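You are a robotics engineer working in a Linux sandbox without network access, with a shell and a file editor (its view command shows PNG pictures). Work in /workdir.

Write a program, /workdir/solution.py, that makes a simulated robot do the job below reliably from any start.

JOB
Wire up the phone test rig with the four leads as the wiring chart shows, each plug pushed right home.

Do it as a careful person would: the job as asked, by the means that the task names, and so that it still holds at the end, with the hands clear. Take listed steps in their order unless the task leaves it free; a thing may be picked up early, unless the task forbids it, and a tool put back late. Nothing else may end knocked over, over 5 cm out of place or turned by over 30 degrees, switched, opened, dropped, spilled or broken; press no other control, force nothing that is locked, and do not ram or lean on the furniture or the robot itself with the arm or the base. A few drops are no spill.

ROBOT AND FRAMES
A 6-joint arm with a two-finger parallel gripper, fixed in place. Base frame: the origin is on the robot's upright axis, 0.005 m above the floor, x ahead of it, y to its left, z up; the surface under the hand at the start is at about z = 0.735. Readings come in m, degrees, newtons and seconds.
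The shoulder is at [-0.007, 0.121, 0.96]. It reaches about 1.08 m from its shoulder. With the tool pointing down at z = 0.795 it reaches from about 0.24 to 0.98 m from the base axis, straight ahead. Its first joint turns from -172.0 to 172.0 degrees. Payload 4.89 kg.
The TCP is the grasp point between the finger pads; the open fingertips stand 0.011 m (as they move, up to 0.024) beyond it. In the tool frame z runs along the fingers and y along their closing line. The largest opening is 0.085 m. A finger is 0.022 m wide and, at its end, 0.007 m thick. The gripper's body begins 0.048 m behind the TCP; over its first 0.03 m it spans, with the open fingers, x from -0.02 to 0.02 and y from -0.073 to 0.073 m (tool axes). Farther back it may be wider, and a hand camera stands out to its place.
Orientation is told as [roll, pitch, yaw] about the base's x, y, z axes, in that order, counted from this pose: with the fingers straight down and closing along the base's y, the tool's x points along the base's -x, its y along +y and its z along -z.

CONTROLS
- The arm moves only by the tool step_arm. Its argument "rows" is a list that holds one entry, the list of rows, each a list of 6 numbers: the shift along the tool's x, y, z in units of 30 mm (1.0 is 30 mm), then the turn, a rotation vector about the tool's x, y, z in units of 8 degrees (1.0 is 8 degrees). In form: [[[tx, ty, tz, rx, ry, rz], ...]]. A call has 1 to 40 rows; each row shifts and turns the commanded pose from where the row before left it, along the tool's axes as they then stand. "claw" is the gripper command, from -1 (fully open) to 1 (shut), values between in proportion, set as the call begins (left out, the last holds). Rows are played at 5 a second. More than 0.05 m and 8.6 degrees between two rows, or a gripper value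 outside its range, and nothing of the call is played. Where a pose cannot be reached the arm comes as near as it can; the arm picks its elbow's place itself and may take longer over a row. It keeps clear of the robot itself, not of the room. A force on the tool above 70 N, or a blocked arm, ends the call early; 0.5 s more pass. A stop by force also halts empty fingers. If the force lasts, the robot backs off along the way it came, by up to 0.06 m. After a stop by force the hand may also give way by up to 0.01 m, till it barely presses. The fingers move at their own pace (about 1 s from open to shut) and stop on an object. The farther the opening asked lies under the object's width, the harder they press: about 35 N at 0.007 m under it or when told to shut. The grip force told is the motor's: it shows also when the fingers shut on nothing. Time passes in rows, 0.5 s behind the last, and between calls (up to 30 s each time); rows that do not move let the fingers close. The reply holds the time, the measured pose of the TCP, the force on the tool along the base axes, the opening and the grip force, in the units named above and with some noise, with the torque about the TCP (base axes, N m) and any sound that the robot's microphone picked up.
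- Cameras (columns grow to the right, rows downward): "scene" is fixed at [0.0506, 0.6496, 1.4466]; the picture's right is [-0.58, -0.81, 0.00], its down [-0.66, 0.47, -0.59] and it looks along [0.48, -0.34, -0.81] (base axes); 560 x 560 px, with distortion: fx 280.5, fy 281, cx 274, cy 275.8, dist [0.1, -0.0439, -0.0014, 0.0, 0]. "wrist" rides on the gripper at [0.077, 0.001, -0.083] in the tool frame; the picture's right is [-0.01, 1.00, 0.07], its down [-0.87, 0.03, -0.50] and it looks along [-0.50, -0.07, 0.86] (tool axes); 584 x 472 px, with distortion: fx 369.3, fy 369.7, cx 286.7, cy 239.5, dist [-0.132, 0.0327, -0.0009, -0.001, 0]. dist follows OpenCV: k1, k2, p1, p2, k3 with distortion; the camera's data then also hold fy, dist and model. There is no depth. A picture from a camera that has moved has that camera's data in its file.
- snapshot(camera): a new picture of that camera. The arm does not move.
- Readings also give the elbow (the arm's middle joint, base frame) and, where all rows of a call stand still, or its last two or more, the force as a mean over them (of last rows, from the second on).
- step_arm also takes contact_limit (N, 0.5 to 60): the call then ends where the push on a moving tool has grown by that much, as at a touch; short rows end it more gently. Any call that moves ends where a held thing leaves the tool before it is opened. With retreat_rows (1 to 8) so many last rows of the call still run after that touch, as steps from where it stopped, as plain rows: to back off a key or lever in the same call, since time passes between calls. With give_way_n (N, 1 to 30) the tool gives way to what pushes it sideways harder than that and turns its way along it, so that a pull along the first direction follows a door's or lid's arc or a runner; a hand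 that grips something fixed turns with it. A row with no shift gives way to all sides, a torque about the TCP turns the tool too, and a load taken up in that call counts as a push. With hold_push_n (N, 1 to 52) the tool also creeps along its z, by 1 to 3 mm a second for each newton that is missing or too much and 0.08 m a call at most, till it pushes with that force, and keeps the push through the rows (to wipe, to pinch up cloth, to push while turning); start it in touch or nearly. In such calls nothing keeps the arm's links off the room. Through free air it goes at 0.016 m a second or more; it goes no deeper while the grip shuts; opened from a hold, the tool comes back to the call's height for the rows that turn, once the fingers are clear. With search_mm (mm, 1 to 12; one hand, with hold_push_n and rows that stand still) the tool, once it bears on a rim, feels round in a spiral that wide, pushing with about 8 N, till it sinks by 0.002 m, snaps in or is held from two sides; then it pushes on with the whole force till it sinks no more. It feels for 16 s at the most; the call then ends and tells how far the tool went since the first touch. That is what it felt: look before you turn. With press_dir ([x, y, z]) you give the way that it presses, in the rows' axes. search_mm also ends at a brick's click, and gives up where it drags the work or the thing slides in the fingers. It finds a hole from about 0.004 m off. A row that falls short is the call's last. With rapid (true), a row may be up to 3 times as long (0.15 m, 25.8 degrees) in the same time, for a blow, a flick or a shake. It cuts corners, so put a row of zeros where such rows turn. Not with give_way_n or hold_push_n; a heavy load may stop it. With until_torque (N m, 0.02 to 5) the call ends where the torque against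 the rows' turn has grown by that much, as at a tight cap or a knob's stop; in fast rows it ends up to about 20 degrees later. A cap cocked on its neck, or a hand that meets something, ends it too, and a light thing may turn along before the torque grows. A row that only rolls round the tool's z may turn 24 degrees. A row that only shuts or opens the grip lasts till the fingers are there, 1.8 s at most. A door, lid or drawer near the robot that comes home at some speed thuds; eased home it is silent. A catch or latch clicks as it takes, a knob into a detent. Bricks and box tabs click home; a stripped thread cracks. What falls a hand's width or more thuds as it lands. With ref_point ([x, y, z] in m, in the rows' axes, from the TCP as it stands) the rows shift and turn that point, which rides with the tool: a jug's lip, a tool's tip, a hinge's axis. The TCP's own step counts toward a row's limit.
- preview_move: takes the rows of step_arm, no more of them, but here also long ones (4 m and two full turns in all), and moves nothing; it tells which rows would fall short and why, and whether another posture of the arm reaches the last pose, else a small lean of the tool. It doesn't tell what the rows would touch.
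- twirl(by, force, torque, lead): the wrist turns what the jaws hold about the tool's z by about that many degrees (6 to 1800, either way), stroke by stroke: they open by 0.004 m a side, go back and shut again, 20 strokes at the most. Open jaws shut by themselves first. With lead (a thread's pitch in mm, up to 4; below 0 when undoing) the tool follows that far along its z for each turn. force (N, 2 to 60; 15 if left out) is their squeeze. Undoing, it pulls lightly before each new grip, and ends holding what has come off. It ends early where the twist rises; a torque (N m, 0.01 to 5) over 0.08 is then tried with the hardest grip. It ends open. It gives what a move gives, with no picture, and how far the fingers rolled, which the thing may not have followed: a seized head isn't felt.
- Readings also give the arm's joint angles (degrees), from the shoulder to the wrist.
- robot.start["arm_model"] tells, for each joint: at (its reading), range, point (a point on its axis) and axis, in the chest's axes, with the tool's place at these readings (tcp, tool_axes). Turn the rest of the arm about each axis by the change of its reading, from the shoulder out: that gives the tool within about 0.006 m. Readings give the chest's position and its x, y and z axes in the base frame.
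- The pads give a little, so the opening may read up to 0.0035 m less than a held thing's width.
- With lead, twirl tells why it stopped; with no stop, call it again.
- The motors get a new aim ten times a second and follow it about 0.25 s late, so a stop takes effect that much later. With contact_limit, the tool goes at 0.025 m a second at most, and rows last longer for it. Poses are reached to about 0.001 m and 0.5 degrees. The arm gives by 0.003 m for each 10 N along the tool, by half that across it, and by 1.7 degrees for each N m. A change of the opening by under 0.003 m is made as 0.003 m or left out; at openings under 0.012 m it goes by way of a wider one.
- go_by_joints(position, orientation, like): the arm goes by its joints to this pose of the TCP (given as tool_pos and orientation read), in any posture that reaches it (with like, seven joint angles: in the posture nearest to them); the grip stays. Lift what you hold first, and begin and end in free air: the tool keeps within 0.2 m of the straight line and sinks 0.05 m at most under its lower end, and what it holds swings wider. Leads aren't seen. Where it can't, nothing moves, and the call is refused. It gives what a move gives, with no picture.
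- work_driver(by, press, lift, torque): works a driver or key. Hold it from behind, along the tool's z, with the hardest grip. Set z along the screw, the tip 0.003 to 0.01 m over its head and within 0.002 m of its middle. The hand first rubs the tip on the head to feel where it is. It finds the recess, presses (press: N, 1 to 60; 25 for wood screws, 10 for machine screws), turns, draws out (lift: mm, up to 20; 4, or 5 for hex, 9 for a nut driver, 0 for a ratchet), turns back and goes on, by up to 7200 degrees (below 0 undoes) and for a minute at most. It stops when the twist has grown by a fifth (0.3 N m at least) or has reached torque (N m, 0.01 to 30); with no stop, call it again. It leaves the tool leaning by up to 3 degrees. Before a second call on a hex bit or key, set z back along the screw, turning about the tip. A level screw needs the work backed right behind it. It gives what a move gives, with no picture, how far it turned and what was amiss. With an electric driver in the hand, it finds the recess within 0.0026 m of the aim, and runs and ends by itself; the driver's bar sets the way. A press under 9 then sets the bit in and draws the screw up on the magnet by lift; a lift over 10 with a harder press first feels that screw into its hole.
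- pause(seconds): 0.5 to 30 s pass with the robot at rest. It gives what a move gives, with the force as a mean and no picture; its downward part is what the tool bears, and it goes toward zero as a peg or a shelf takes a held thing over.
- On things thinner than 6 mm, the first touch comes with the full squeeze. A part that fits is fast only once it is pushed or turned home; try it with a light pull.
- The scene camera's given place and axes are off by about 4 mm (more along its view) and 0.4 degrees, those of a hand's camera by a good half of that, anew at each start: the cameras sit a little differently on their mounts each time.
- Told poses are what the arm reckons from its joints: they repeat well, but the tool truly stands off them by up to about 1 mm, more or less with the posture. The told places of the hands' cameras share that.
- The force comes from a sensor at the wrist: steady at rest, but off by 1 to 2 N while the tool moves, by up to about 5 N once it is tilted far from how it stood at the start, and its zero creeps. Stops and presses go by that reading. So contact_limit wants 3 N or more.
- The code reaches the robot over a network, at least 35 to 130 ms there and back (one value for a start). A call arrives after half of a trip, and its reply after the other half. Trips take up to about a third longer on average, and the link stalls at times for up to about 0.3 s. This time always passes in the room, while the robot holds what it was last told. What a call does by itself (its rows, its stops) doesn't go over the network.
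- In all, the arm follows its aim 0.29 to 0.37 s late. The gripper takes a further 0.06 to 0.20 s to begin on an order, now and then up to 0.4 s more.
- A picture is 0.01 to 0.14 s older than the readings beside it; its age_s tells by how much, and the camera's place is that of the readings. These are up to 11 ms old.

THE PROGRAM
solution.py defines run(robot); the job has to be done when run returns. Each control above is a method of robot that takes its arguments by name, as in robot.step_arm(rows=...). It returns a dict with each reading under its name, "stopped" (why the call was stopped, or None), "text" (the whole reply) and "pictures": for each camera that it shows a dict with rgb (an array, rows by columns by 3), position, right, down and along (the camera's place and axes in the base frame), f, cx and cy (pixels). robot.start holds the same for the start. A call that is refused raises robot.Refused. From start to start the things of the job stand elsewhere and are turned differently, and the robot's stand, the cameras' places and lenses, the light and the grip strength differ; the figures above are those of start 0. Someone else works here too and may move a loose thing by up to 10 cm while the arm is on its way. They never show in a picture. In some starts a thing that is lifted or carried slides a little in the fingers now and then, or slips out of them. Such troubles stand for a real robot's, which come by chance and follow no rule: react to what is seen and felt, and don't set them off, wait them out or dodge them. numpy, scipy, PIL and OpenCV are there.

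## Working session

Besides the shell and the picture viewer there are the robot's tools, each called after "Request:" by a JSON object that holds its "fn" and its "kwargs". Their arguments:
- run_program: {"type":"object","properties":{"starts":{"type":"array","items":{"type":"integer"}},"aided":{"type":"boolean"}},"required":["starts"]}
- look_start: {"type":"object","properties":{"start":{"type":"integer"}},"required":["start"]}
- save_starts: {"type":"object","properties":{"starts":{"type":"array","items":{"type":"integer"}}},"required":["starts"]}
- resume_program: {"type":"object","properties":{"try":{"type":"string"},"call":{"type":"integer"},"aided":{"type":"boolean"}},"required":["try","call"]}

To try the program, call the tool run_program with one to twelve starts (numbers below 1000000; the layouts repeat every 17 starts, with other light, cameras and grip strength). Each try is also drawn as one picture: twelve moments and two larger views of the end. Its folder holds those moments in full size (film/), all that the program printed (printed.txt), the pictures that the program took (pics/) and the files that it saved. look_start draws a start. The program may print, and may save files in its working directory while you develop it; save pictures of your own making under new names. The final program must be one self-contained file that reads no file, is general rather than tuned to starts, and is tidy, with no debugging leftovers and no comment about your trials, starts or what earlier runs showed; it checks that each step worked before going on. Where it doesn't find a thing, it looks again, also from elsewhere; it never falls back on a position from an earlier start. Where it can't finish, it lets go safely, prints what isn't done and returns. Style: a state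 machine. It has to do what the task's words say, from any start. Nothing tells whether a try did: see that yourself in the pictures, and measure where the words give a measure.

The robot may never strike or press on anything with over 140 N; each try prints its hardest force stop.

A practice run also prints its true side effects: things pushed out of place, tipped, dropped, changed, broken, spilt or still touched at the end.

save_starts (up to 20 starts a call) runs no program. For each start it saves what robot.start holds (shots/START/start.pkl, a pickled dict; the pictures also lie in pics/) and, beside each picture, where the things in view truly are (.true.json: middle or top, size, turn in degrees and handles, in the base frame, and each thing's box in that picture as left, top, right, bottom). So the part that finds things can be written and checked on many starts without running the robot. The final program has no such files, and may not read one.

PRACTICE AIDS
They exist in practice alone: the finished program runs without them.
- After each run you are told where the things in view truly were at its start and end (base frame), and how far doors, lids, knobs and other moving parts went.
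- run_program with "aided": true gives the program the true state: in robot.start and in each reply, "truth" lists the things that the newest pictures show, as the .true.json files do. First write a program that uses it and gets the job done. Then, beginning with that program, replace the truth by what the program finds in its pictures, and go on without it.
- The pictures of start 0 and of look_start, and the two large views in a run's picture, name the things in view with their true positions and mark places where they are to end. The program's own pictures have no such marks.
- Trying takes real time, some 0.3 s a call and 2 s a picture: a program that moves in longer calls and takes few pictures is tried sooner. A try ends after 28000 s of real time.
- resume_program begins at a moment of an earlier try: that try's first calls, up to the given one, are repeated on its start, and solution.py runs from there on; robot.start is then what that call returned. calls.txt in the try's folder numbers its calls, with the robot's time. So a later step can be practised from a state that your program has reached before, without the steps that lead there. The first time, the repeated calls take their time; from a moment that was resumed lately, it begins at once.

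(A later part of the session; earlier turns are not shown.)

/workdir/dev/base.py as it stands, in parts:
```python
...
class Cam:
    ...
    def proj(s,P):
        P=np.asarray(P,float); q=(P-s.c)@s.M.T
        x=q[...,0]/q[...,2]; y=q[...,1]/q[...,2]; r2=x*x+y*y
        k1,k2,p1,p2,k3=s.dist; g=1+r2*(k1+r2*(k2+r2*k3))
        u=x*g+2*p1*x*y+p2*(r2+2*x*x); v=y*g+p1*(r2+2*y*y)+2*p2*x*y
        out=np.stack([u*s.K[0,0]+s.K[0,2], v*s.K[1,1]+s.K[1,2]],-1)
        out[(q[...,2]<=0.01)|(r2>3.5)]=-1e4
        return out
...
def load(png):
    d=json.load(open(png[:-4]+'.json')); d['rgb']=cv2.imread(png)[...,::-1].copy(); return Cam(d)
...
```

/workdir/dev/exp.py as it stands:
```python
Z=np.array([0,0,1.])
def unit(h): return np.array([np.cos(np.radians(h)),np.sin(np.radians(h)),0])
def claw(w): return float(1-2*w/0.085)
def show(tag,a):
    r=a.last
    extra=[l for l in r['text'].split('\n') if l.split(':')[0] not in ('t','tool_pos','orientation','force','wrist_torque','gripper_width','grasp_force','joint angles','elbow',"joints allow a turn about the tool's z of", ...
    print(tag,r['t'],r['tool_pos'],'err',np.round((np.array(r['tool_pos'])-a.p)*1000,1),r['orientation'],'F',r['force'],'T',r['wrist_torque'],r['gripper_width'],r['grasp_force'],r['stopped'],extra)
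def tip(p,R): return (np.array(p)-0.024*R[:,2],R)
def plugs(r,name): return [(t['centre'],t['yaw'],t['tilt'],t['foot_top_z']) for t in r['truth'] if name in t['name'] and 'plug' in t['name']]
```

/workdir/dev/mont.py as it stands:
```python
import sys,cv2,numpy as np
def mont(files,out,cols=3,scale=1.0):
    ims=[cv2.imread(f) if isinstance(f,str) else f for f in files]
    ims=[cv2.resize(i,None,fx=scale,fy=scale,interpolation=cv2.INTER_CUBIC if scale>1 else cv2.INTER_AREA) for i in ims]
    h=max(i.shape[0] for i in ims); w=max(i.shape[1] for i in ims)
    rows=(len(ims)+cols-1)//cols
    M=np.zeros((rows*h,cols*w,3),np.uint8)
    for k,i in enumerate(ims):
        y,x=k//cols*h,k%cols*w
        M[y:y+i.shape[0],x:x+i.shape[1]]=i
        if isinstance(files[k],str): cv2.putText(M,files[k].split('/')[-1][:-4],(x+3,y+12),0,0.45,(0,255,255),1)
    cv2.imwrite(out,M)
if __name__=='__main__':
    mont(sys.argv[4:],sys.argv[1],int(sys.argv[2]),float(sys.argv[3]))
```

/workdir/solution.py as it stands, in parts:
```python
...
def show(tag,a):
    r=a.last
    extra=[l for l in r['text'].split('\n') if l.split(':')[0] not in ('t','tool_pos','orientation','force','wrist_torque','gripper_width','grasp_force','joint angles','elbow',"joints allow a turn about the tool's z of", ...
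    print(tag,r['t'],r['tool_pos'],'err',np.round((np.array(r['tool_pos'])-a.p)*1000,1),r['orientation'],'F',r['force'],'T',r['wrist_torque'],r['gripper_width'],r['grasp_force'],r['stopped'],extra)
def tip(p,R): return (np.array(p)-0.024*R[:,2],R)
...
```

View /workdir/v/a.png

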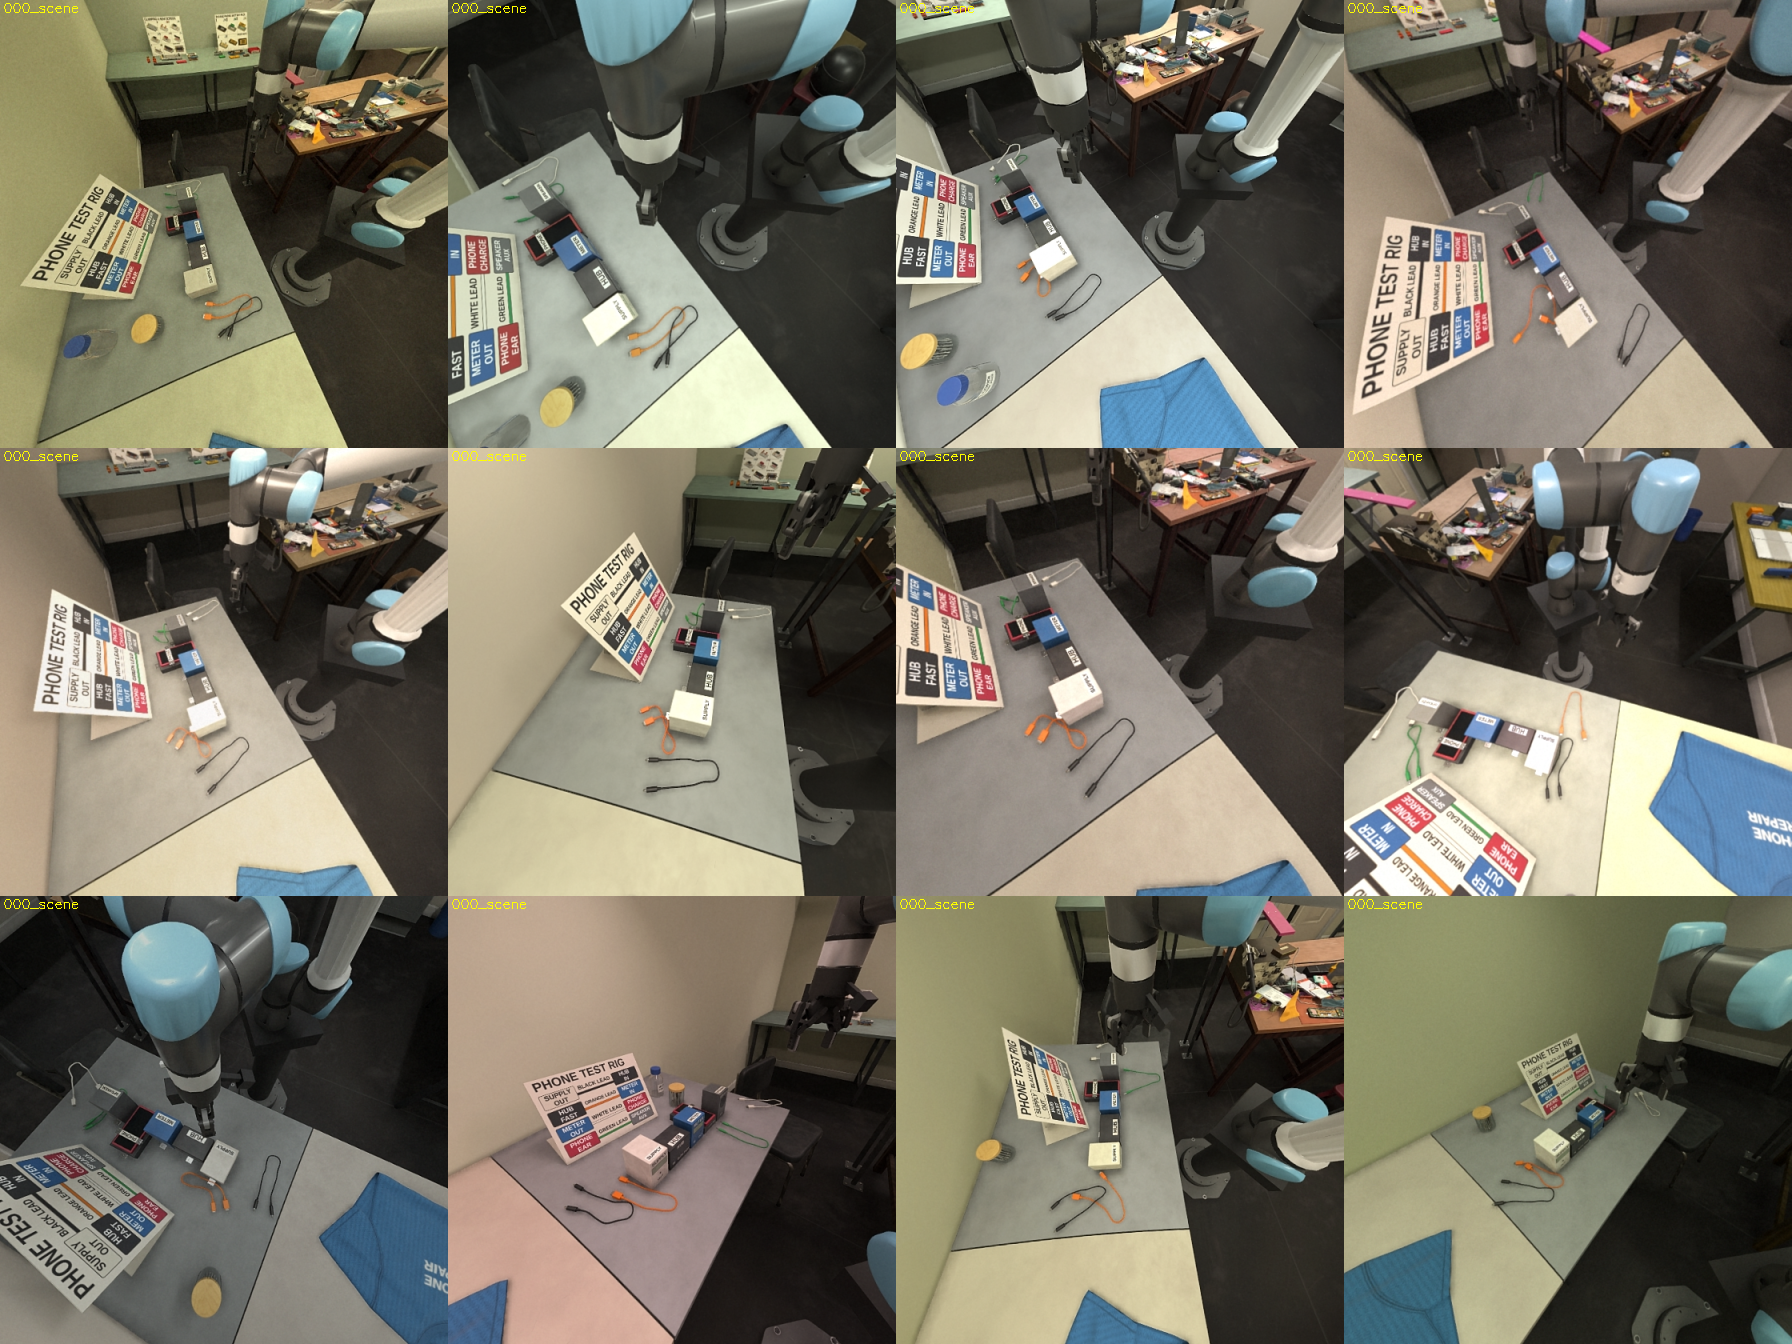

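```bash
cd /workdir; sed -i '1i import numpy as np' dev/exp.py; rm v/a.png; cat > dev/vis.py <<'EOF'
from base import *
from exp import *
from mont import mont
def grid(im,us,vs,every=2):
    for k in range(int(us[0]*100),int(us[-1]*100)+1):
        x=int(np.interp(k/100,us,np.arange(len(us))))
        if every<=2 or k%5==0: cv2.line(im,(x,0),(x,8),(0,255,255),1)
        if k%every==0: cv2.putText(im,str(k),(x+1,20),0,0.35,(0,255,255))
    for k in range(int(vs[-1]*100),int(vs[0]*100)+1):
        y=int(np.interp(-k/100,-vs,np.arange(len(vs))))
        if every<=2 or k%every==0: cv2.line(im,(0,y),(10,y),(0,255,255),1); cv2.putText(im,str(k),(12,y+3),0,0.35,(0,255,255))
    return im
def view(c,us,vs,f):
    u,v=np.meshgrid(us,vs); m=c.proj(f(u[...,None],v[...,None])).astype(np.float32)
    return grid(cv2.remap(c.rgb[...,::-1].copy(),m[...,0],m[...,1],cv2.INTER_CUBIC),us,vs)
EOF
python3 -c "
import sys; sys.path.insert(0,'dev')
from vis import *
P='runs/002_start0/pics/%03d_wrist.png'
H=44.1; n=unit(H); t=unit(H-90); O=np.array([0.5068,0.5241,0.735])
us=np.arange(-0.06,0.48,1/3000)
c=load('runs/003_start0/pics/028_wrist.png')
ims=[view(load(P%2),us,np.arange(0.12,-0.01,-1/3000),lambda u,v:O+u*t+v*Z)]
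ims+=[view(c,us,np.arange(0.16,-0.02,-1/3000),lambda u,v:O+u*t+v*n+z*Z) for z in (0.1,0.045)]
cv2.imwrite('v/a.png',np.vstack(ims))
print((c.c-O)@t,(c.c-O)@n,(c.c-O)[2])
"
```

```text
0.07085194453802038 -0.1795043229428787 0.5120000000000001
```

View /workdir/v/a.png

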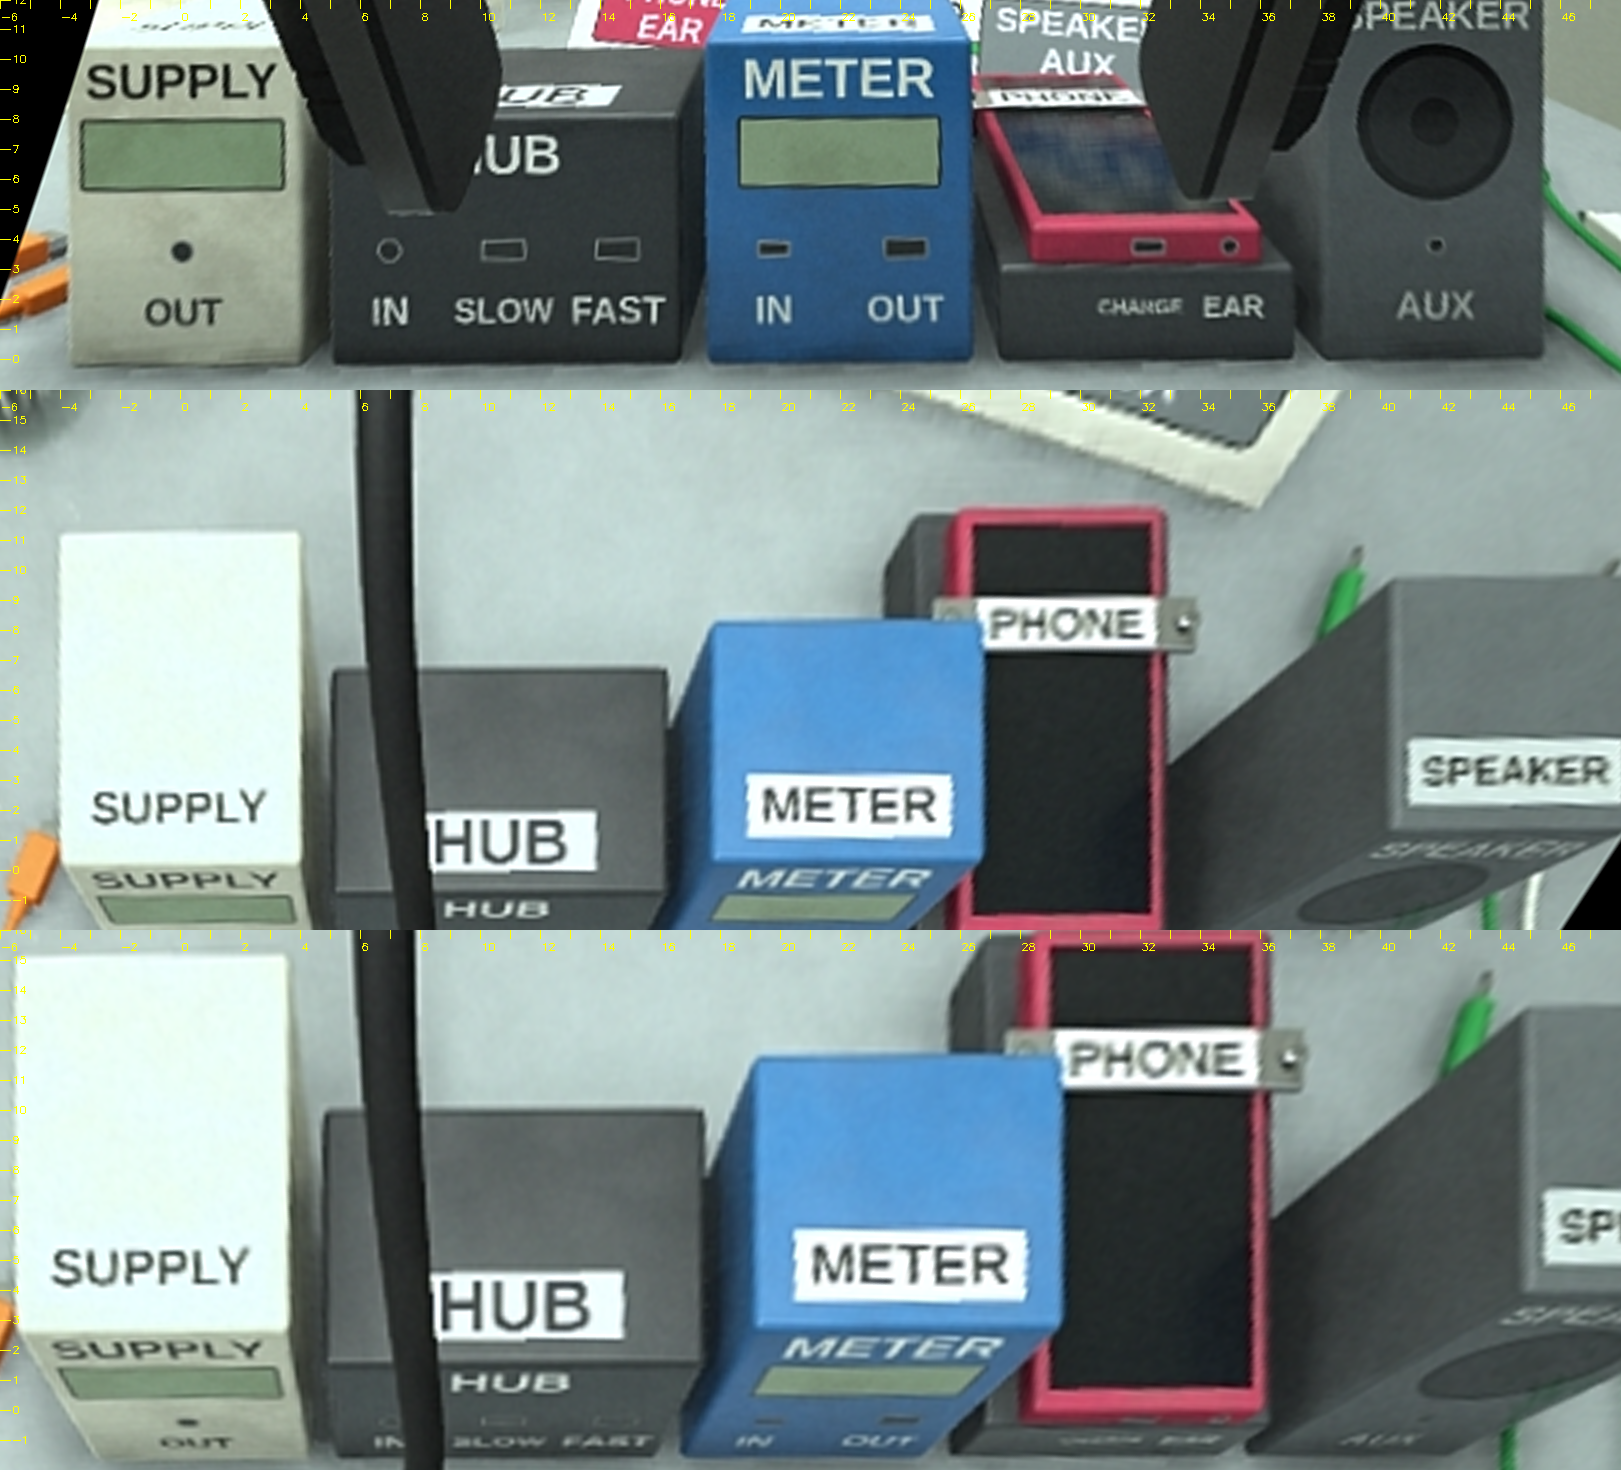

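```bash
cd /workdir; mkdir -p src
cat > src/a_core.py <<'EOF'
"""Wires up the phone test rig: four leads, eight plugs, each pushed home.

Lengths are in metres and angles in degrees. The rig frame has its origin on the
table under the supply's socket, u along the row of boxes, v into them and w up.
"""
from collections import namedtuple

import cv2
import numpy as np
from scipy import ndimage, optimize
from scipy.spatial import cKDTree
from scipy.spatial.transform import Rotation

UP = np.array([0.0, 0.0, 1.0])
FINGERS_DOWN = np.diag([-1.0, 1.0, -1.0])
ROUGH_TABLE_Z = 0.735
FULL_OPENING = 0.085
FINGER_REACH = 0.0243      # nearly shut fingertips beyond the TCP
FINGER_HALF_WIDTH = 0.011


# ---------------------------------------------------------------- geometry

def unit(heading):
    return np.array([np.cos(np.radians(heading)), np.sin(np.radians(heading)), 0.0])


def heading_of(vector):
    return float(np.degrees(np.arctan2(vector[1], vector[0])))


def wrap(angle):
    return (angle + 180.0) % 360.0 - 180.0


def turn(heading, pitch=0.0, roll=0.0):
    """Axes whose x points along the heading, raised by the pitch, and rolled about it."""
    ch, cp, cr = np.cos(np.radians([heading, pitch, roll]))
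    sh, sp, sr = np.sin(np.radians([heading, pitch, roll]))
    return np.array([[ch * cp, -sh * cr - ch * sp * sr, sh * sr - ch * sp * cr],
                     [sh * cp, ch * cr - sh * sp * sr, -ch * sr - sh * sp * cr],
                     [sp, cp * sr, cp * cr]])


def box_corners(low, high):
    return np.array([[x, y, z] for x in (low[0], high[0])
                     for y in (low[1], high[1]) for z in (low[2], high[2])], float)


def nearest_to_rays(origins, directions):
    """The point nearest to all the rays, and its distance from each."""
    directions = directions / np.linalg.norm(directions, axis=1, keepdims=True)
    across = np.eye(3) - directions[:, :, None] * directions[:, None, :]
    point = np.linalg.lstsq(across.sum(0), np.einsum("nij,nj->i", across, origins), rcond=None)[0]
    return point, np.linalg.norm(np.einsum("nij,nj->ni", across, point - origins), axis=1)


class Frame:
    """A place with three axes (the columns of `axes`), given in some outer frame."""

    def __init__(self, origin, axes):
        self.origin = np.array(origin, float)
        self.axes = np.array(axes, float)

    def out(self, points):
        return np.asarray(points, float) @ self.axes.T + self.origin

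    def into(self, points):
        return (np.asarray(points, float) - self.origin) @ self.axes

    def inverse(self):
        return Frame(-self.origin @ self.axes, self.axes.T)

    def __matmul__(self, inner):
        return Frame(self.out(inner.origin), self.axes @ inner.axes)

    @property
    def heading(self):
        return heading_of(self.axes[:, 0])

    @property
    def pitch(self):
        return float(np.degrees(np.arcsin(np.clip(self.axes[2, 0], -1, 1))))

    @property
    def roll(self):
        return float(np.degrees(np.arctan2(self.axes[2, 1], self.axes[2, 2])))


class Pose(namedtuple("Pose", "tip heading lean roll", defaults=(0.0, 0.0))):
    """A pose of the hand: the point between the fingertips, the way its camera faces,
    and how far the fingers lean that way from straight down."""

    def tool(self):
        axes = turn(self.heading, self.lean, self.roll) @ FINGERS_DOWN
        return Frame(np.asarray(self.tip) - FINGER_REACH * axes[:, 2], axes)

    @staticmethod
    def of(tool):
        upright = Frame(tool.origin, tool.axes @ FINGERS_DOWN)
        return Pose(tool.out([0, 0, FINGER_REACH]), upright.heading, upright.pitch, upright.roll)

    def shifted(self, by):
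        return self._replace(tip=np.asarray(self.tip) + by)

    def at_height(self, height):
        return self._replace(tip=np.array([self.tip[0], self.tip[1], height]))


# ---------------------------------------------------------------- pictures

class View:
    """A picture with its lens and its camera's frame (x right, y down, z along)."""

    def __init__(self, picture):
        self.rgb = np.asarray(picture["rgb"])
        left, _, right = np.linalg.svd(np.array([picture[k] for k in ("right", "down", "along")], float).T)
        self.frame = Frame(picture["position"], left @ right)
        self.lens = np.array([[picture["f"], 0, picture["cx"]],
                              [0, picture.get("fy", picture["f"]), picture["cy"]], [0, 0, 1.0]])
        self.distortion = np.array(picture.get("dist", np.zeros(5)), float)
        self.clear = np.ones(self.rgb.shape[:2], np.uint8)      # 0 where the gripper is in the way
        self.tool = None

    def project(self, points):
        local = self.frame.into(points)
        depth = np.maximum(local[..., 2], 1e-3)
        x, y = local[..., 0] / depth, local[..., 1] / depth
        k1, k2, p1, p2, k3 = self.distortion
        r2 = np.minimum(x * x + y * y, 2.0)
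        gain = 1 + r2 * (k1 + r2 * (k2 + r2 * k3))
        a, b = np.clip(x, -2, 2), np.clip(y, -2, 2)
        bent = np.stack([x * gain + 2 * p1 * a * b + p2 * (r2 + 2 * a * a),
                         y * gain + 2 * p2 * a * b + p1 * (r2 + 2 * b * b)], -1)
        return np.clip(bent * self.lens[[0, 1], [0, 1]] + self.lens[:2, 2], -9000, 9000)

    def rays(self, pixels):
        pixels = np.asarray(pixels, float)
        flat = cv2.undistortPointsIter(pixels.reshape(-1, 1, 2), self.lens, self.distortion,
                                       None, None, (3, 20, 1e-8)).reshape(-1, 2)
        return (np.c_[flat, np.ones(len(flat))] @ self.frame.axes.T).reshape(pixels.shape[:-1] + (3,))

    def at_height(self, pixels, height):
        rays = self.rays(pixels)
        return self.frame.origin + rays * ((height - self.frame.origin[2]) / rays[..., 2:])

    def silhouette(self, solids, margin=0):
        """A mask of the picture where the convex solids (sets of points) show."""
        mask = np.zeros(self.rgb.shape[:2], np.uint8)
        for solid in solids:
            if self.frame.into(solid)[:, 2].max() > 0.01:
                cv2.fillConvexPoly(mask, cv2.convexHull(np.rint(self.project(solid)).astype(np.int32)), 1)
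        return grow(mask, margin)


def disc(radius):
    return cv2.getStructuringElement(cv2.MORPH_ELLIPSE, (2 * radius + 1, 2 * radius + 1))


def grow(mask, radius):
    return cv2.dilate(mask.astype(np.uint8), disc(radius)) > 0


def blur(image, sigma):
    return cv2.GaussianBlur(image.astype(np.float32), (0, 0), sigma)


def sample(image, pixels, outside=0.0):
    """The image's values at pixels (any shape, then column and row), interpolated."""
    pixels = np.asarray(pixels, np.float32)
    count = pixels.size // 2
    padded = np.zeros((-(-count // 1024) * 1024, 2), np.float32)
    padded[:count] = pixels.reshape(-1, 2)
    values = cv2.remap(np.asarray(image, np.float32), padded.reshape(-1, 1024, 2), None,
                       cv2.INTER_LINEAR, borderValue=(outside,) * 3)
    return values.reshape((-1,) + image.shape[2:])[:count].reshape(pixels.shape[:-1] + image.shape[2:])


def tones(rgb):
    """Log brightness, red against green and yellow against blue: light only shifts them."""
    mix = np.array([[1 / 3, 1.0, 0.5], [1 / 3, -1.0, 0.5], [1 / 3, 0.0, -1.0]], np.float32)
    return np.log(np.asarray(rgb, np.float32) + 12.0) @ mix


# ---------------------------------------------------------------- the robot

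def gripper_solids(opening):
    """Convex pieces of the fingers, their links and the palm, in the tool frame."""
    def link(half_width, *corners):
        return np.array([[x, y, z] for x in (-half_width, half_width) for y, z in corners])

    pad = opening / 2
    swing = np.arcsin((pad - 0.0057) / 0.0575)
    knuckle = -0.0775 + 0.0575 * np.cos(swing)
    end = knuckle + 0.0445
    crank_y = 0.0306 + 0.0318 * np.cos(0.57 - swing)
    crank_z = -0.0835 + 0.0318 * np.sin(0.57 - swing)
    side = [link(0.011, (pad, end), (pad + 0.0075, end), (pad, end - 0.038), (pad + 0.0075, end - 0.038)),
            link(0.008, (pad, end - 0.004), (pad + 0.012, end - 0.004), (pad, knuckle), (pad + 0.017, knuckle)),
            link(0.0135, (pad + 0.001, knuckle + 0.008), (pad + 0.016, knuckle + 0.008),
                 (pad + 0.032, knuckle - 0.002), (pad + 0.03, knuckle - 0.013), (pad + 0.001, knuckle - 0.006)),
            link(0.0135, (pad + 0.018, knuckle - 0.009), (pad + 0.032, knuckle - 0.002),
                 (crank_y + 0.008, crank_z + 0.003), (crank_y + 0.004, crank_z - 0.008), (crank_y - 0.009, crank_z)),
            link(0.0195, (pad + 0.001, knuckle + 0.005), (pad + 0.014, knuckle + 0.005),
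                 (0.006, -0.078), (0.021, -0.082)),
            link(0.011, (crank_y, crank_z + 0.007), (crank_y, crank_z - 0.008), (0.025, -0.072), (0.03, -0.093))]
    palm = np.vstack([link(0.02, (-0.02, -0.062), (0.02, -0.062)), link(0.031, (-0.04, -0.075), (0.04, -0.075)),
                      link(0.038, (-0.043, -0.12), (0.043, -0.12))])
    return side + [piece * [1, -1, 1] for piece in side] + [palm]


class Arm:
    """Moves the hand and takes its pictures. Poses are given in the frame `world`."""

    def __init__(self, robot):
        self.robot = robot
        self.reply = robot.start
        self.world = Frame(np.zeros(3), np.eye(3))
        self.aim = self.measured()
        self.opening = self.reply["gripper_width"]
        self.mount_error = Frame(np.zeros(3), np.eye(3))
        self.mount = self.aim.inverse() @ View(robot.start["pictures"]["wrist"]).frame
        model = robot.start["arm_model"]
        joints = np.array(model["point"]) + robot.start["chest position"]
        across, outward = np.array(model["axis"][1]), -np.array(model["axis"][5])
        in_plane = joints - np.outer((joints - joints[0]) @ across, across)
        wrist = joints[5] + outward * ((joints[6] - joints[5]) @ outward)
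        self.shoulder = in_plane[1]
        self.side_offset = (wrist - joints[0]) @ across
        self.upper_arm = np.linalg.norm(in_plane[3] - in_plane[1])
        self.forearm = np.linalg.norm(in_plane[4] - in_plane[3])
        self.wrist_link = np.linalg.norm(wrist - joints[5])
        self.hand_length = np.linalg.norm(np.array(model["tcp"]) + robot.start["chest position"] - wrist)

    def measured(self):
        axes = Rotation.from_euler("xyz", self.reply["orientation"], degrees=True).as_matrix()
        return Frame(self.reply["tool_pos"], axes @ FINGERS_DOWN)

    @property
    def tool(self):
        return self.world.inverse() @ self.measured()

    @property
    def pose(self):
        return Pose.of(self.world.inverse() @ self.aim)

    @property
    def force(self):
        return np.array(self.reply.get("mean force", self.reply["force"])) @ self.world.axes

    @property
    def gap(self):
        return self.reply["gripper_width"]

    def outward(self, point):
        """The heading from the shoulder to a point."""
        return heading_of(np.asarray(point) - self.world.into(self.shoulder))

    def posture(self, pose):
        """The arm's spare reach at a pose, the last joint's angle and points on the wrist's links."""
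        tool = pose.tool()
        along = tool.axes[:, 2]
        shoulder = self.world.into(self.shoulder)
        wrist = tool.origin - self.hand_length * along
        radius = max(np.linalg.norm((wrist - shoulder)[:2]), self.side_offset)
        across = unit(heading_of(wrist - shoulder) - np.degrees(np.arcsin(self.side_offset / radius)) + 90)
        outward = np.cross(along, across)
        outward /= np.linalg.norm(outward)
        bend = wrist - self.wrist_link * outward
        forearm_end = bend - self.side_offset * across
        span = np.linalg.norm(forearm_end - shoulder)
        twist = np.degrees(np.arctan2(tool.axes[:, 1] @ outward, -tool.axes[:, 0] @ outward))
        spare = min(self.upper_arm + self.forearm - 0.004 - span, span - 0.17, radius - 0.22)
        links = np.array([wrist + 0.11 * along, wrist + 0.055 * along, wrist, (wrist + bend) / 2, bend,
                          (bend + forearm_end) / 2, forearm_end])
        return spare, twist, links

    def reaches(self, pose):
        spare, twist, _ = self.posture(pose)
        return spare > 0 and abs(twist) < 168

    def within_reach(self, pose):
        """The pose, drawn level towards the middle of the arm's range as far as it needs."""
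        shoulder = self.world.into(self.shoulder)
        for _ in range(60):
            if self.posture(pose)[0] > 0:
                break
            far = np.linalg.norm((np.asarray(pose.tip) - shoulder)[:2]) > 0.6
            pose = pose.shifted((-0.005 if far else 0.005) * unit(self.outward(pose.tip)))
        return pose

    def between(self, start, goal, step, swing=7.5):
        """Poses from one pose to the next, turning the way round that the last joint allows."""
        first = self.outward(start.tip) - 11
        last = first + wrap(self.outward(goal.tip) - 11 - first)
        begin = np.array([*start.tip, first + wrap(start.heading - first), start.lean, start.roll])
        change = np.array([*goal.tip, last + wrap(goal.heading - last), goal.lean, goal.roll]) - begin
        count = int(np.ceil(max(np.linalg.norm(change[:3]) / step - 1e-6,
                                np.hypot(abs(change[3]) + abs(change[5]), change[4]) / swing, 1)))
        states = begin + change * np.arange(1, count + 1)[:, None] / count
        return [Pose(state[:3], *state[3:]) for state in states]

    def move(self, *goals, step=0.04, rest=0, opening=None, **options):
        """Goes through the poses; returns False if the move was stopped on the way."""
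        if opening is not None:
            options["claw"] = float(1 - 2 * opening / FULL_OPENING)
            self.opening = opening
        poses = [self.pose]
        for goal in goals:
            poses += self.between(poses[-1], goal, step)
        aims = [self.world @ pose.tool() for pose in poses + poses[-1:] * rest]
        for first in range(0, len(aims) - 1, 40):
            batch = aims[first:first + 41]
            steps = [before.inverse() @ after for before, after in zip(batch, batch[1:])]
            rows = [(np.r_[s.origin / 0.03, Rotation.from_matrix(s.axes).as_rotvec(degrees=True) / 8]).tolist()
                    for s in steps]
            self.reply = self.robot.step_arm(rows=[rows], **options)
            self.aim = batch[-1]
            if self.reply["stopped"]:
                self.aim = self.measured()
                return False
        if np.linalg.norm(aims[-1].origin - aims[0].origin) > 0.04:
            self.trim_aim()
        return True

    def trim_aim(self):
        """Long moves let the reckoned aim drift from the robot's: draws it back to the readings."""
        error = self.aim.inverse() @ self.measured()
        if np.linalg.norm(error.origin) < 0.006:
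            part_turn = Rotation.from_rotvec(0.3 * Rotation.from_matrix(error.axes).as_rotvec())
            self.aim = self.aim @ Frame(0.5 * error.origin, part_turn.as_matrix())

    def grip(self, opening):
        self.move(rest=1, opening=opening)

    def look(self):
        return self.wrist_view(self.robot.snapshot(camera="wrist")["pictures"]["wrist"])

    def wrist_view(self, picture):
        view = View(picture)
        told = self.world.inverse() @ view.frame
        view.tool = told @ self.mount.inverse()
        view.frame = told @ self.mount_error
        view.clear = ~view.silhouette([view.tool.out(solid) for solid in gripper_solids(self.gap)], 9)
        return view

    def scene_view(self, picture=None):
        view = View(picture or self.robot.snapshot(camera="scene")["pictures"]["scene"])
        view.frame = self.world.inverse() @ view.frame
        return view


EOF
cat > src/b_rig.py <<'EOF'
# ---------------------------------------------------------------- the rig

SOCKET_HEIGHT = 0.038
RIG_BOXES = [((-0.040, 0, 0), (0.040, 0.110, 0.106)),      # supply
             ((0.049, 0, 0), (0.167, 0.080, 0.082)),       # hub
             ((0.175, 0, 0), (0.264, 0.080, 0.106)),       # meter
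             ((0.272, 0, 0), (0.371, 0.165, 0.050)),       # phone on its stand
             ((0.381, 0, 0), (0.456, 0.080, 0.128))]       # speaker
RIG_MIDDLE = np.array([0.21, 0.04, 0.05])

BEIGE, CHARCOAL, BLUE, GREY = (215, 210, 190), (58, 58, 62), (45, 110, 190), (105, 105, 108)
CRIMSON, BLACK, PAPER, DISPLAY = (185, 45, 75), (25, 25, 28), (215, 215, 215), (130, 150, 115)
TABLE_GREY = (175, 175, 178)


def patch(colour, low, high, counts, normal, shade=1.0):
    """Sample points of a flat patch: place, normal and colour in each row."""
    lines = [a + (b - a) * (np.arange(n) + 0.5) / n for a, b, n in zip(low, high, counts)]
    places = np.stack(np.meshgrid(*lines), -1).reshape(-1, 3)
    return np.c_[places, np.tile([*normal, *(shade * np.array(colour))], (len(places), 1))]


def rig_looks():
    def top(colour, u0, u1, v0, v1, height, columns, rows):
        return patch(colour, (u0, v0, height), (u1, v1, height), (columns, rows, 1), UP)

    def front(colour, u0, u1, w0, w1, columns, rows):
        return patch(colour, (u0, 0, w0), (u1, 0, w1), (columns, 1, rows), (0, -1, 0), 0.72)

    return np.vstack([
        top(BEIGE, -0.04, 0.04, 0.03, 0.11, 0.106, 6, 6), top(BEIGE, -0.04, 0.04, 0, 0.01, 0.106, 6, 1),
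        top(CHARCOAL, 0.049, 0.167, 0.03, 0.08, 0.082, 9, 4), top(PAPER, 0.078, 0.138, 0.008, 0.028, 0.082, 4, 2),
        top(BLUE, 0.175, 0.264, 0.03, 0.08, 0.106, 8, 5), top(PAPER, 0.187, 0.253, 0.008, 0.028, 0.106, 4, 2),
        top(BLACK, 0.29, 0.353, 0.008, 0.10, 0.045, 4, 5), top(CRIMSON, 0.354, 0.36, 0, 0.10, 0.045, 1, 6),
        top(GREY, 0.381, 0.456, 0.03, 0.08, 0.128, 5, 3), top(PAPER, 0.386, 0.451, 0.008, 0.028, 0.128, 4, 1),
        front(BEIGE, -0.04, 0.04, 0, 0.055, 6, 4), front(DISPLAY, -0.033, 0.033, 0.058, 0.08, 4, 1),
        front(CHARCOAL, 0.049, 0.167, 0.022, 0.06, 9, 2), front(CHARCOAL, 0.049, 0.167, 0, 0.01, 9, 1),
        front(BLUE, 0.175, 0.264, 0, 0.056, 7, 4), front(DISPLAY, 0.187, 0.253, 0.058, 0.08, 5, 2),
        front(CHARCOAL, 0.272, 0.371, 0, 0.03, 7, 2), front(CRIMSON, 0.283, 0.315, 0.033, 0.047, 4, 1),
        front(CRIMSON, 0.33, 0.345, 0.033, 0.047, 2, 1), front(GREY, 0.381, 0.456, 0, 0.05, 5, 3),
        top(TABLE_GREY, -0.04, 0.456, -0.02, -0.005, 0, 26, 1)])


class Likeness:
    """Scores how well a coloured model, set down somewhere, matches the pictures."""

    WEIGHTS = np.array([1.0, 1.6, 1.3])

    def __init__(self, looks, views):
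        self.places, self.normals = looks[:, :3], looks[:, 3:6]
        self.wanted = tones(looks[:, 6:]) * self.WEIGHTS
        self.views = views
        self.images = [tones(blur(view.rgb, 1.0)) * self.WEIGHTS.astype(np.float32) for view in views]

    def scores(self, origins, heading, size=1.0):
        """One correlation for each picture and origin, lowered where little is in sight."""
        axes = turn(heading)
        points = np.asarray(origins)[:, None] + size * self.places @ axes.T
        result = []
        for view, image in zip(self.views, self.images):
            pixels = view.project(points)
            sight = view.frame.origin - points
            facing = (sight * (self.normals @ axes.T)).sum(-1) / np.linalg.norm(sight, axis=-1)
            facing = np.clip(4 * facing, 0, 1)
            weight = (facing * sample(view.clear, pixels))[..., None] + 1e-6
            seen, wanted = (values - (values * weight).sum(1, keepdims=True) / weight.sum(1, keepdims=True)
                            for values in (sample(image, pixels), self.wanted))
            spread = np.sqrt((weight * seen ** 2).sum((1, 2)) * (weight * wanted ** 2).sum((1, 2))) + 1e-6
            share = weight.sum((1, 2)) / (facing.sum(1) + 1)
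            result.append((weight * seen * wanted).sum((1, 2)) / spread * np.sqrt(share))
        return np.array(result)

    def search(self, anchor, spots, headings):
        """The best frame with the model's anchor on one of the spots, and its score."""
        found = []
        for heading in headings:
            origins = spots - turn(heading) @ anchor
            scores = self.scores(origins, heading).max(0)
            found.append((scores.max(), [*origins[scores.argmax()], heading]))
        found.sort(key=lambda entry: -entry[0])
        return max((self.refine(Frame(guess[:3], turn(guess[3]))) for _, guess in found[:3]),
                   key=lambda entry: entry[1])

    def refine(self, frame):
        def cost(x):
            scores = np.maximum(self.scores([x[:3]], x[3]), 0)
            return -(scores ** 4).sum() + 10 * (x[2] - frame.origin[2]) ** 2

        start = np.r_[frame.origin, frame.heading]
        simplex = np.vstack([start, start + np.diag([0.012, 0.012, 0.008, 4.0])])
        x = optimize.minimize(cost, start, method="Nelder-Mead",
                              options={"initial_simplex": simplex, "maxfev": 160}).x
        return Frame(x[:3], turn(x[3])), float(self.scores([x[:3]], x[3]).max())


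def blue_spots(views, height, spacing=0.016):
    """Places at the given height that look blue in some picture."""
    spots = []
    for view in views:
        colours = tones(blur(view.rgb, 1.0))
        blue = (colours[..., 2] - np.median(colours[..., 2]) < -0.45) & (view.clear > 0)
        rows, columns = np.nonzero(blue)
        if len(rows):
            pixels = np.c_[columns, rows]
            spots.append(view.at_height(pixels, height)[view.rays(pixels)[:, 2] < -0.1])
    if not spots:
        return np.zeros((0, 3))
    cells = np.unique(np.rint(np.vstack(spots)[:, :2] / spacing), axis=0)
    return np.c_[cells * spacing, np.full(len(cells), height)]


def find_rig(views):
    """The rig's frame in the base frame, found from its colours, and the match's score."""
    meter_top = np.array([0.22, 0.055, 0.106])
    spots = blue_spots(views, ROUGH_TABLE_Z + meter_top[2])
    reach = np.linalg.norm(spots[:, :2], axis=1)
    spots = spots[(reach > 0.35) & (reach < 1.1)]
    if not len(spots):
        return None, 0.0
    return Likeness(rig_looks(), views).search(meter_top, spots, range(-180, 180, 6))


EOF
cat > dev/lib.py <<'EOF'
import glob,sys,pickle,json,os
sys.path.insert(0,'/workdir/dev')
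for f in sorted(glob.glob('/workdir/src/*.py')): exec(compile(open(f).read(),f,'exec'))
from mont import mont
class Fake:
    def __init__(s,st): s.start=st
def shot(s): return pickle.load(open(f'/workdir/shots/{s}/start.pkl','rb'))
def draw_solids(im,view,solids,col=(0,255,255),k=1):
    for s in solids:
        cv2.polylines(im,[cv2.convexHull(np.rint(((view.project(s)+0.5)*k-0.5)*8).astype(np.int32))],True,col,1,cv2.LINE_AA,3)
    return im
def bgr(v): return v.rgb[...,::-1].copy()
EOF
cat > dev/t_rig.py <<'EOF'
from lib import *
import time
for l in range(17):
  for s in (l,l+17):
    st=shot(s); a=Arm(Fake(st)); t=time.time()
    V=[a.scene_view(st['pictures']['scene']),a.wrist_view(st['pictures']['wrist'])]
    f,sc=find_rig(V)
    print(s,f.origin.round(3),round(f.heading,1),Likeness(rig_looks(),V).scores([f.origin],f.heading).ravel().round(2),round(time.time()-t,1))
print(a.shoulder,a.side_offset,a.upper_arm,a.forearm,a.wrist_link,a.hand_length,a.posture(a.pose)[:2],st['joint angles'])
EOF
python3 dev/t_rig.py
```

```text
0 [0.504 0.524 0.736] -45.7 [0.78 0.8 ] 2.0
17 [0.507 0.522 0.739] -45.5 [0.85 0.77] 1.0
1 [0.412 0.542 0.737] -41.0 [0.78 0.82] 1.7
18 [0.422 0.545 0.723] -40.0 [0.83 0.44] 1.2
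2 [0.585 0.422 0.734] -51.5 [0.73 0.91] 1.8
19 [0.586 0.416 0.735] -51.5 [0.78 0.82] 2.1
3 [0.357 0.62  0.752] -43.5 [0.79 0.73] 1.0
20 [0.353 0.614 0.74 ] -42.1 [0.81 0.42] 4.3
4 [0.319 0.503 0.733] -45.7 [0.82 0.66] 2.0
21 [0.32  0.513 0.748] -46.8 [0.86 0.14] 0.8
5 [0.49  0.458 0.744] -50.3 [0.8  0.66] 0.8
22 [0.488 0.461 0.737] -49.3 [0.81 0.6 ] 1.0
6 [0.462 0.527 0.732] -45.3 [0.76 0.3 ] 0.7
23 [0.466 0.521 0.728] -44.7 [0.85 0.63] 1.0
7 [0.472 0.502 0.759] -47.6 [0.71 0.81] 1.0
24 [0.471 0.498 0.755] -47.7 [0.76 0.85] 2.3
8 [0.327 0.497 0.748] -42.6 [0.86 0.79] 1.3
25 [0.323 0.497 0.761] -42.6 [0.85 0.51] 1.6
9 [0.495 0.438 0.75 ] -48.9 [0.77 0.79] 1.9
26 [0.492 0.442 0.751] -48.8 [0.69 0.82] 1.4
10 [0.347 0.455 0.746] -40.5 [0.82 0.62] 2.9
27 [0.345 0.449 0.734] -40.3 [0.81 0.87] 1.5
11 [0.54  0.412 0.743] -52.4 [0.87 0.14] 2.9
28 [0.53  0.397 0.733] -51.0 [0.84 0.47] 2.5
12 [0.318 0.494 0.753] -41.6 [0.86 0.87] 2.6
29 [0.327 0.496 0.746] -41.5 [0.87 0.54] 0.7
13 [0.409 0.547 0.749] -46.7 [0.87 0.48] 1.0
30 [0.409 0.551 0.74 ] -45.2 [0.84 0.74] 4.6
14 [0.388 0.448 0.736] -49.9 [0.69 0.3 ] 0.8
31 [0.063 0.602 0.735] 54.9 [0.6  0.16] 2.3
15 [0.36  0.519 0.727] -39.7 [0.86 0.59] 1.1
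32 [0.363 0.517 0.739] -40.7 [0.85 0.67] 4.1
16 [0.537 0.45  0.74 ] -51.1 [0.79 0.81] 0.9
33 [0.537 0.452 0.733] -51.2 [0.8 0.9] 2.1
[5.98961279e-02 1.50426590e-05 9.60000000e-01] 0.13398748999999996 0.42499110204182217 0.39200667015533924 0.09996857027064306 0.24207041183185457 (np.float64(0.22810205250205765), np.float64(18.392579486541496)) [18.4, -8.7, 0.0, 98.3, 89.7, 90.0, 18.4]
```

```bash
cd /workdir; cat > dev/rec.py <<'EOF'


import pickle as _pickle
class Rec:
    """dev only: records every call"""
    def __init__(s, robot):
        s._r=robot; s.start=robot.start; s.Refused=robot.Refused; s.log=[('start',{},s._slim(robot.start))]
    def _slim(s,r):
        r=dict(r); r['pictures']={k:dict(p,rgb=cv2.imencode('.png',np.asarray(p['rgb']),[cv2.IMWRITE_PNG_COMPRESSION,1])[1]) for k,p in r.get('pictures',{}).items()}
        return r
    def __getattr__(s,name):
        f=getattr(s._r,name)
        def g(**kw):
            r=f(**kw); s.log.append((name,kw,s._slim(r))); return r
        return g
    def note(s,*a): s.log.append(('note',a,{}))
    def save(s): _pickle.dump(s.log,open('log.pkl','wb'))
EOF
cat src/*.py dev/rec.py > solution.py; cat >> solution.py <<'EOF'
def run(robot):
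    robot=Rec(robot); a=Arm(robot); st=robot.start
    V=[a.scene_view(st['pictures']['scene']),a.wrist_view(st['pictures']['wrist'])]
    f,sc=find_rig(V)
    a.world=f
    a.move(Pose((0.21,-0.16,0.28),90,8)); a.world=Frame(np.zeros(3),np.eye(3))
    V.append(a.look()); f,sc=Likeness(rig_looks(),V).refine(f); a.world=f
    robot.note('rig',f.origin,f.axes)
    for p in [Pose((0.21,-0.24,0.31),90),Pose((-0.15,-0.1,0.31),90),Pose((0.0,0.12,0.31),0),Pose((0.45,0.12,0.31),180),Pose((0.57,-0.1,0.31),90)]:
        q=a.within_reach(p); ok=a.move(q); a.look()
        if not ok: print(a.reply['stopped'])
    a.move(Pose((0.4,-0.12,0.2),90,30))
    for u,v,w,h,l in [(0.38,-0.06,0.05,90,30),(0.34,-0.06,0.05,115,25),(0.28,-0.06,0.05,65,25),(0.22,-0.06,0.05,90,40),(0.22,-0.05,0.06,90,10),(0.14,-0.06,0.05,115,25),(0.08,-0.06,0.05,65,25),(0.035,-0.06,0.05,90,30)]:
        ok=a.move(Pose((u,v,w),h,l)); a.look()
        if not ok: print(a.reply['stopped'])
    a.move(Pose((0.0,-0.1,0.1),90,0),opening=0.014); a.look()
    a.move(Pose((0.21,-0.16,0.28),90,8))
    robot.save()
EOF
```

```text
(no output)
```

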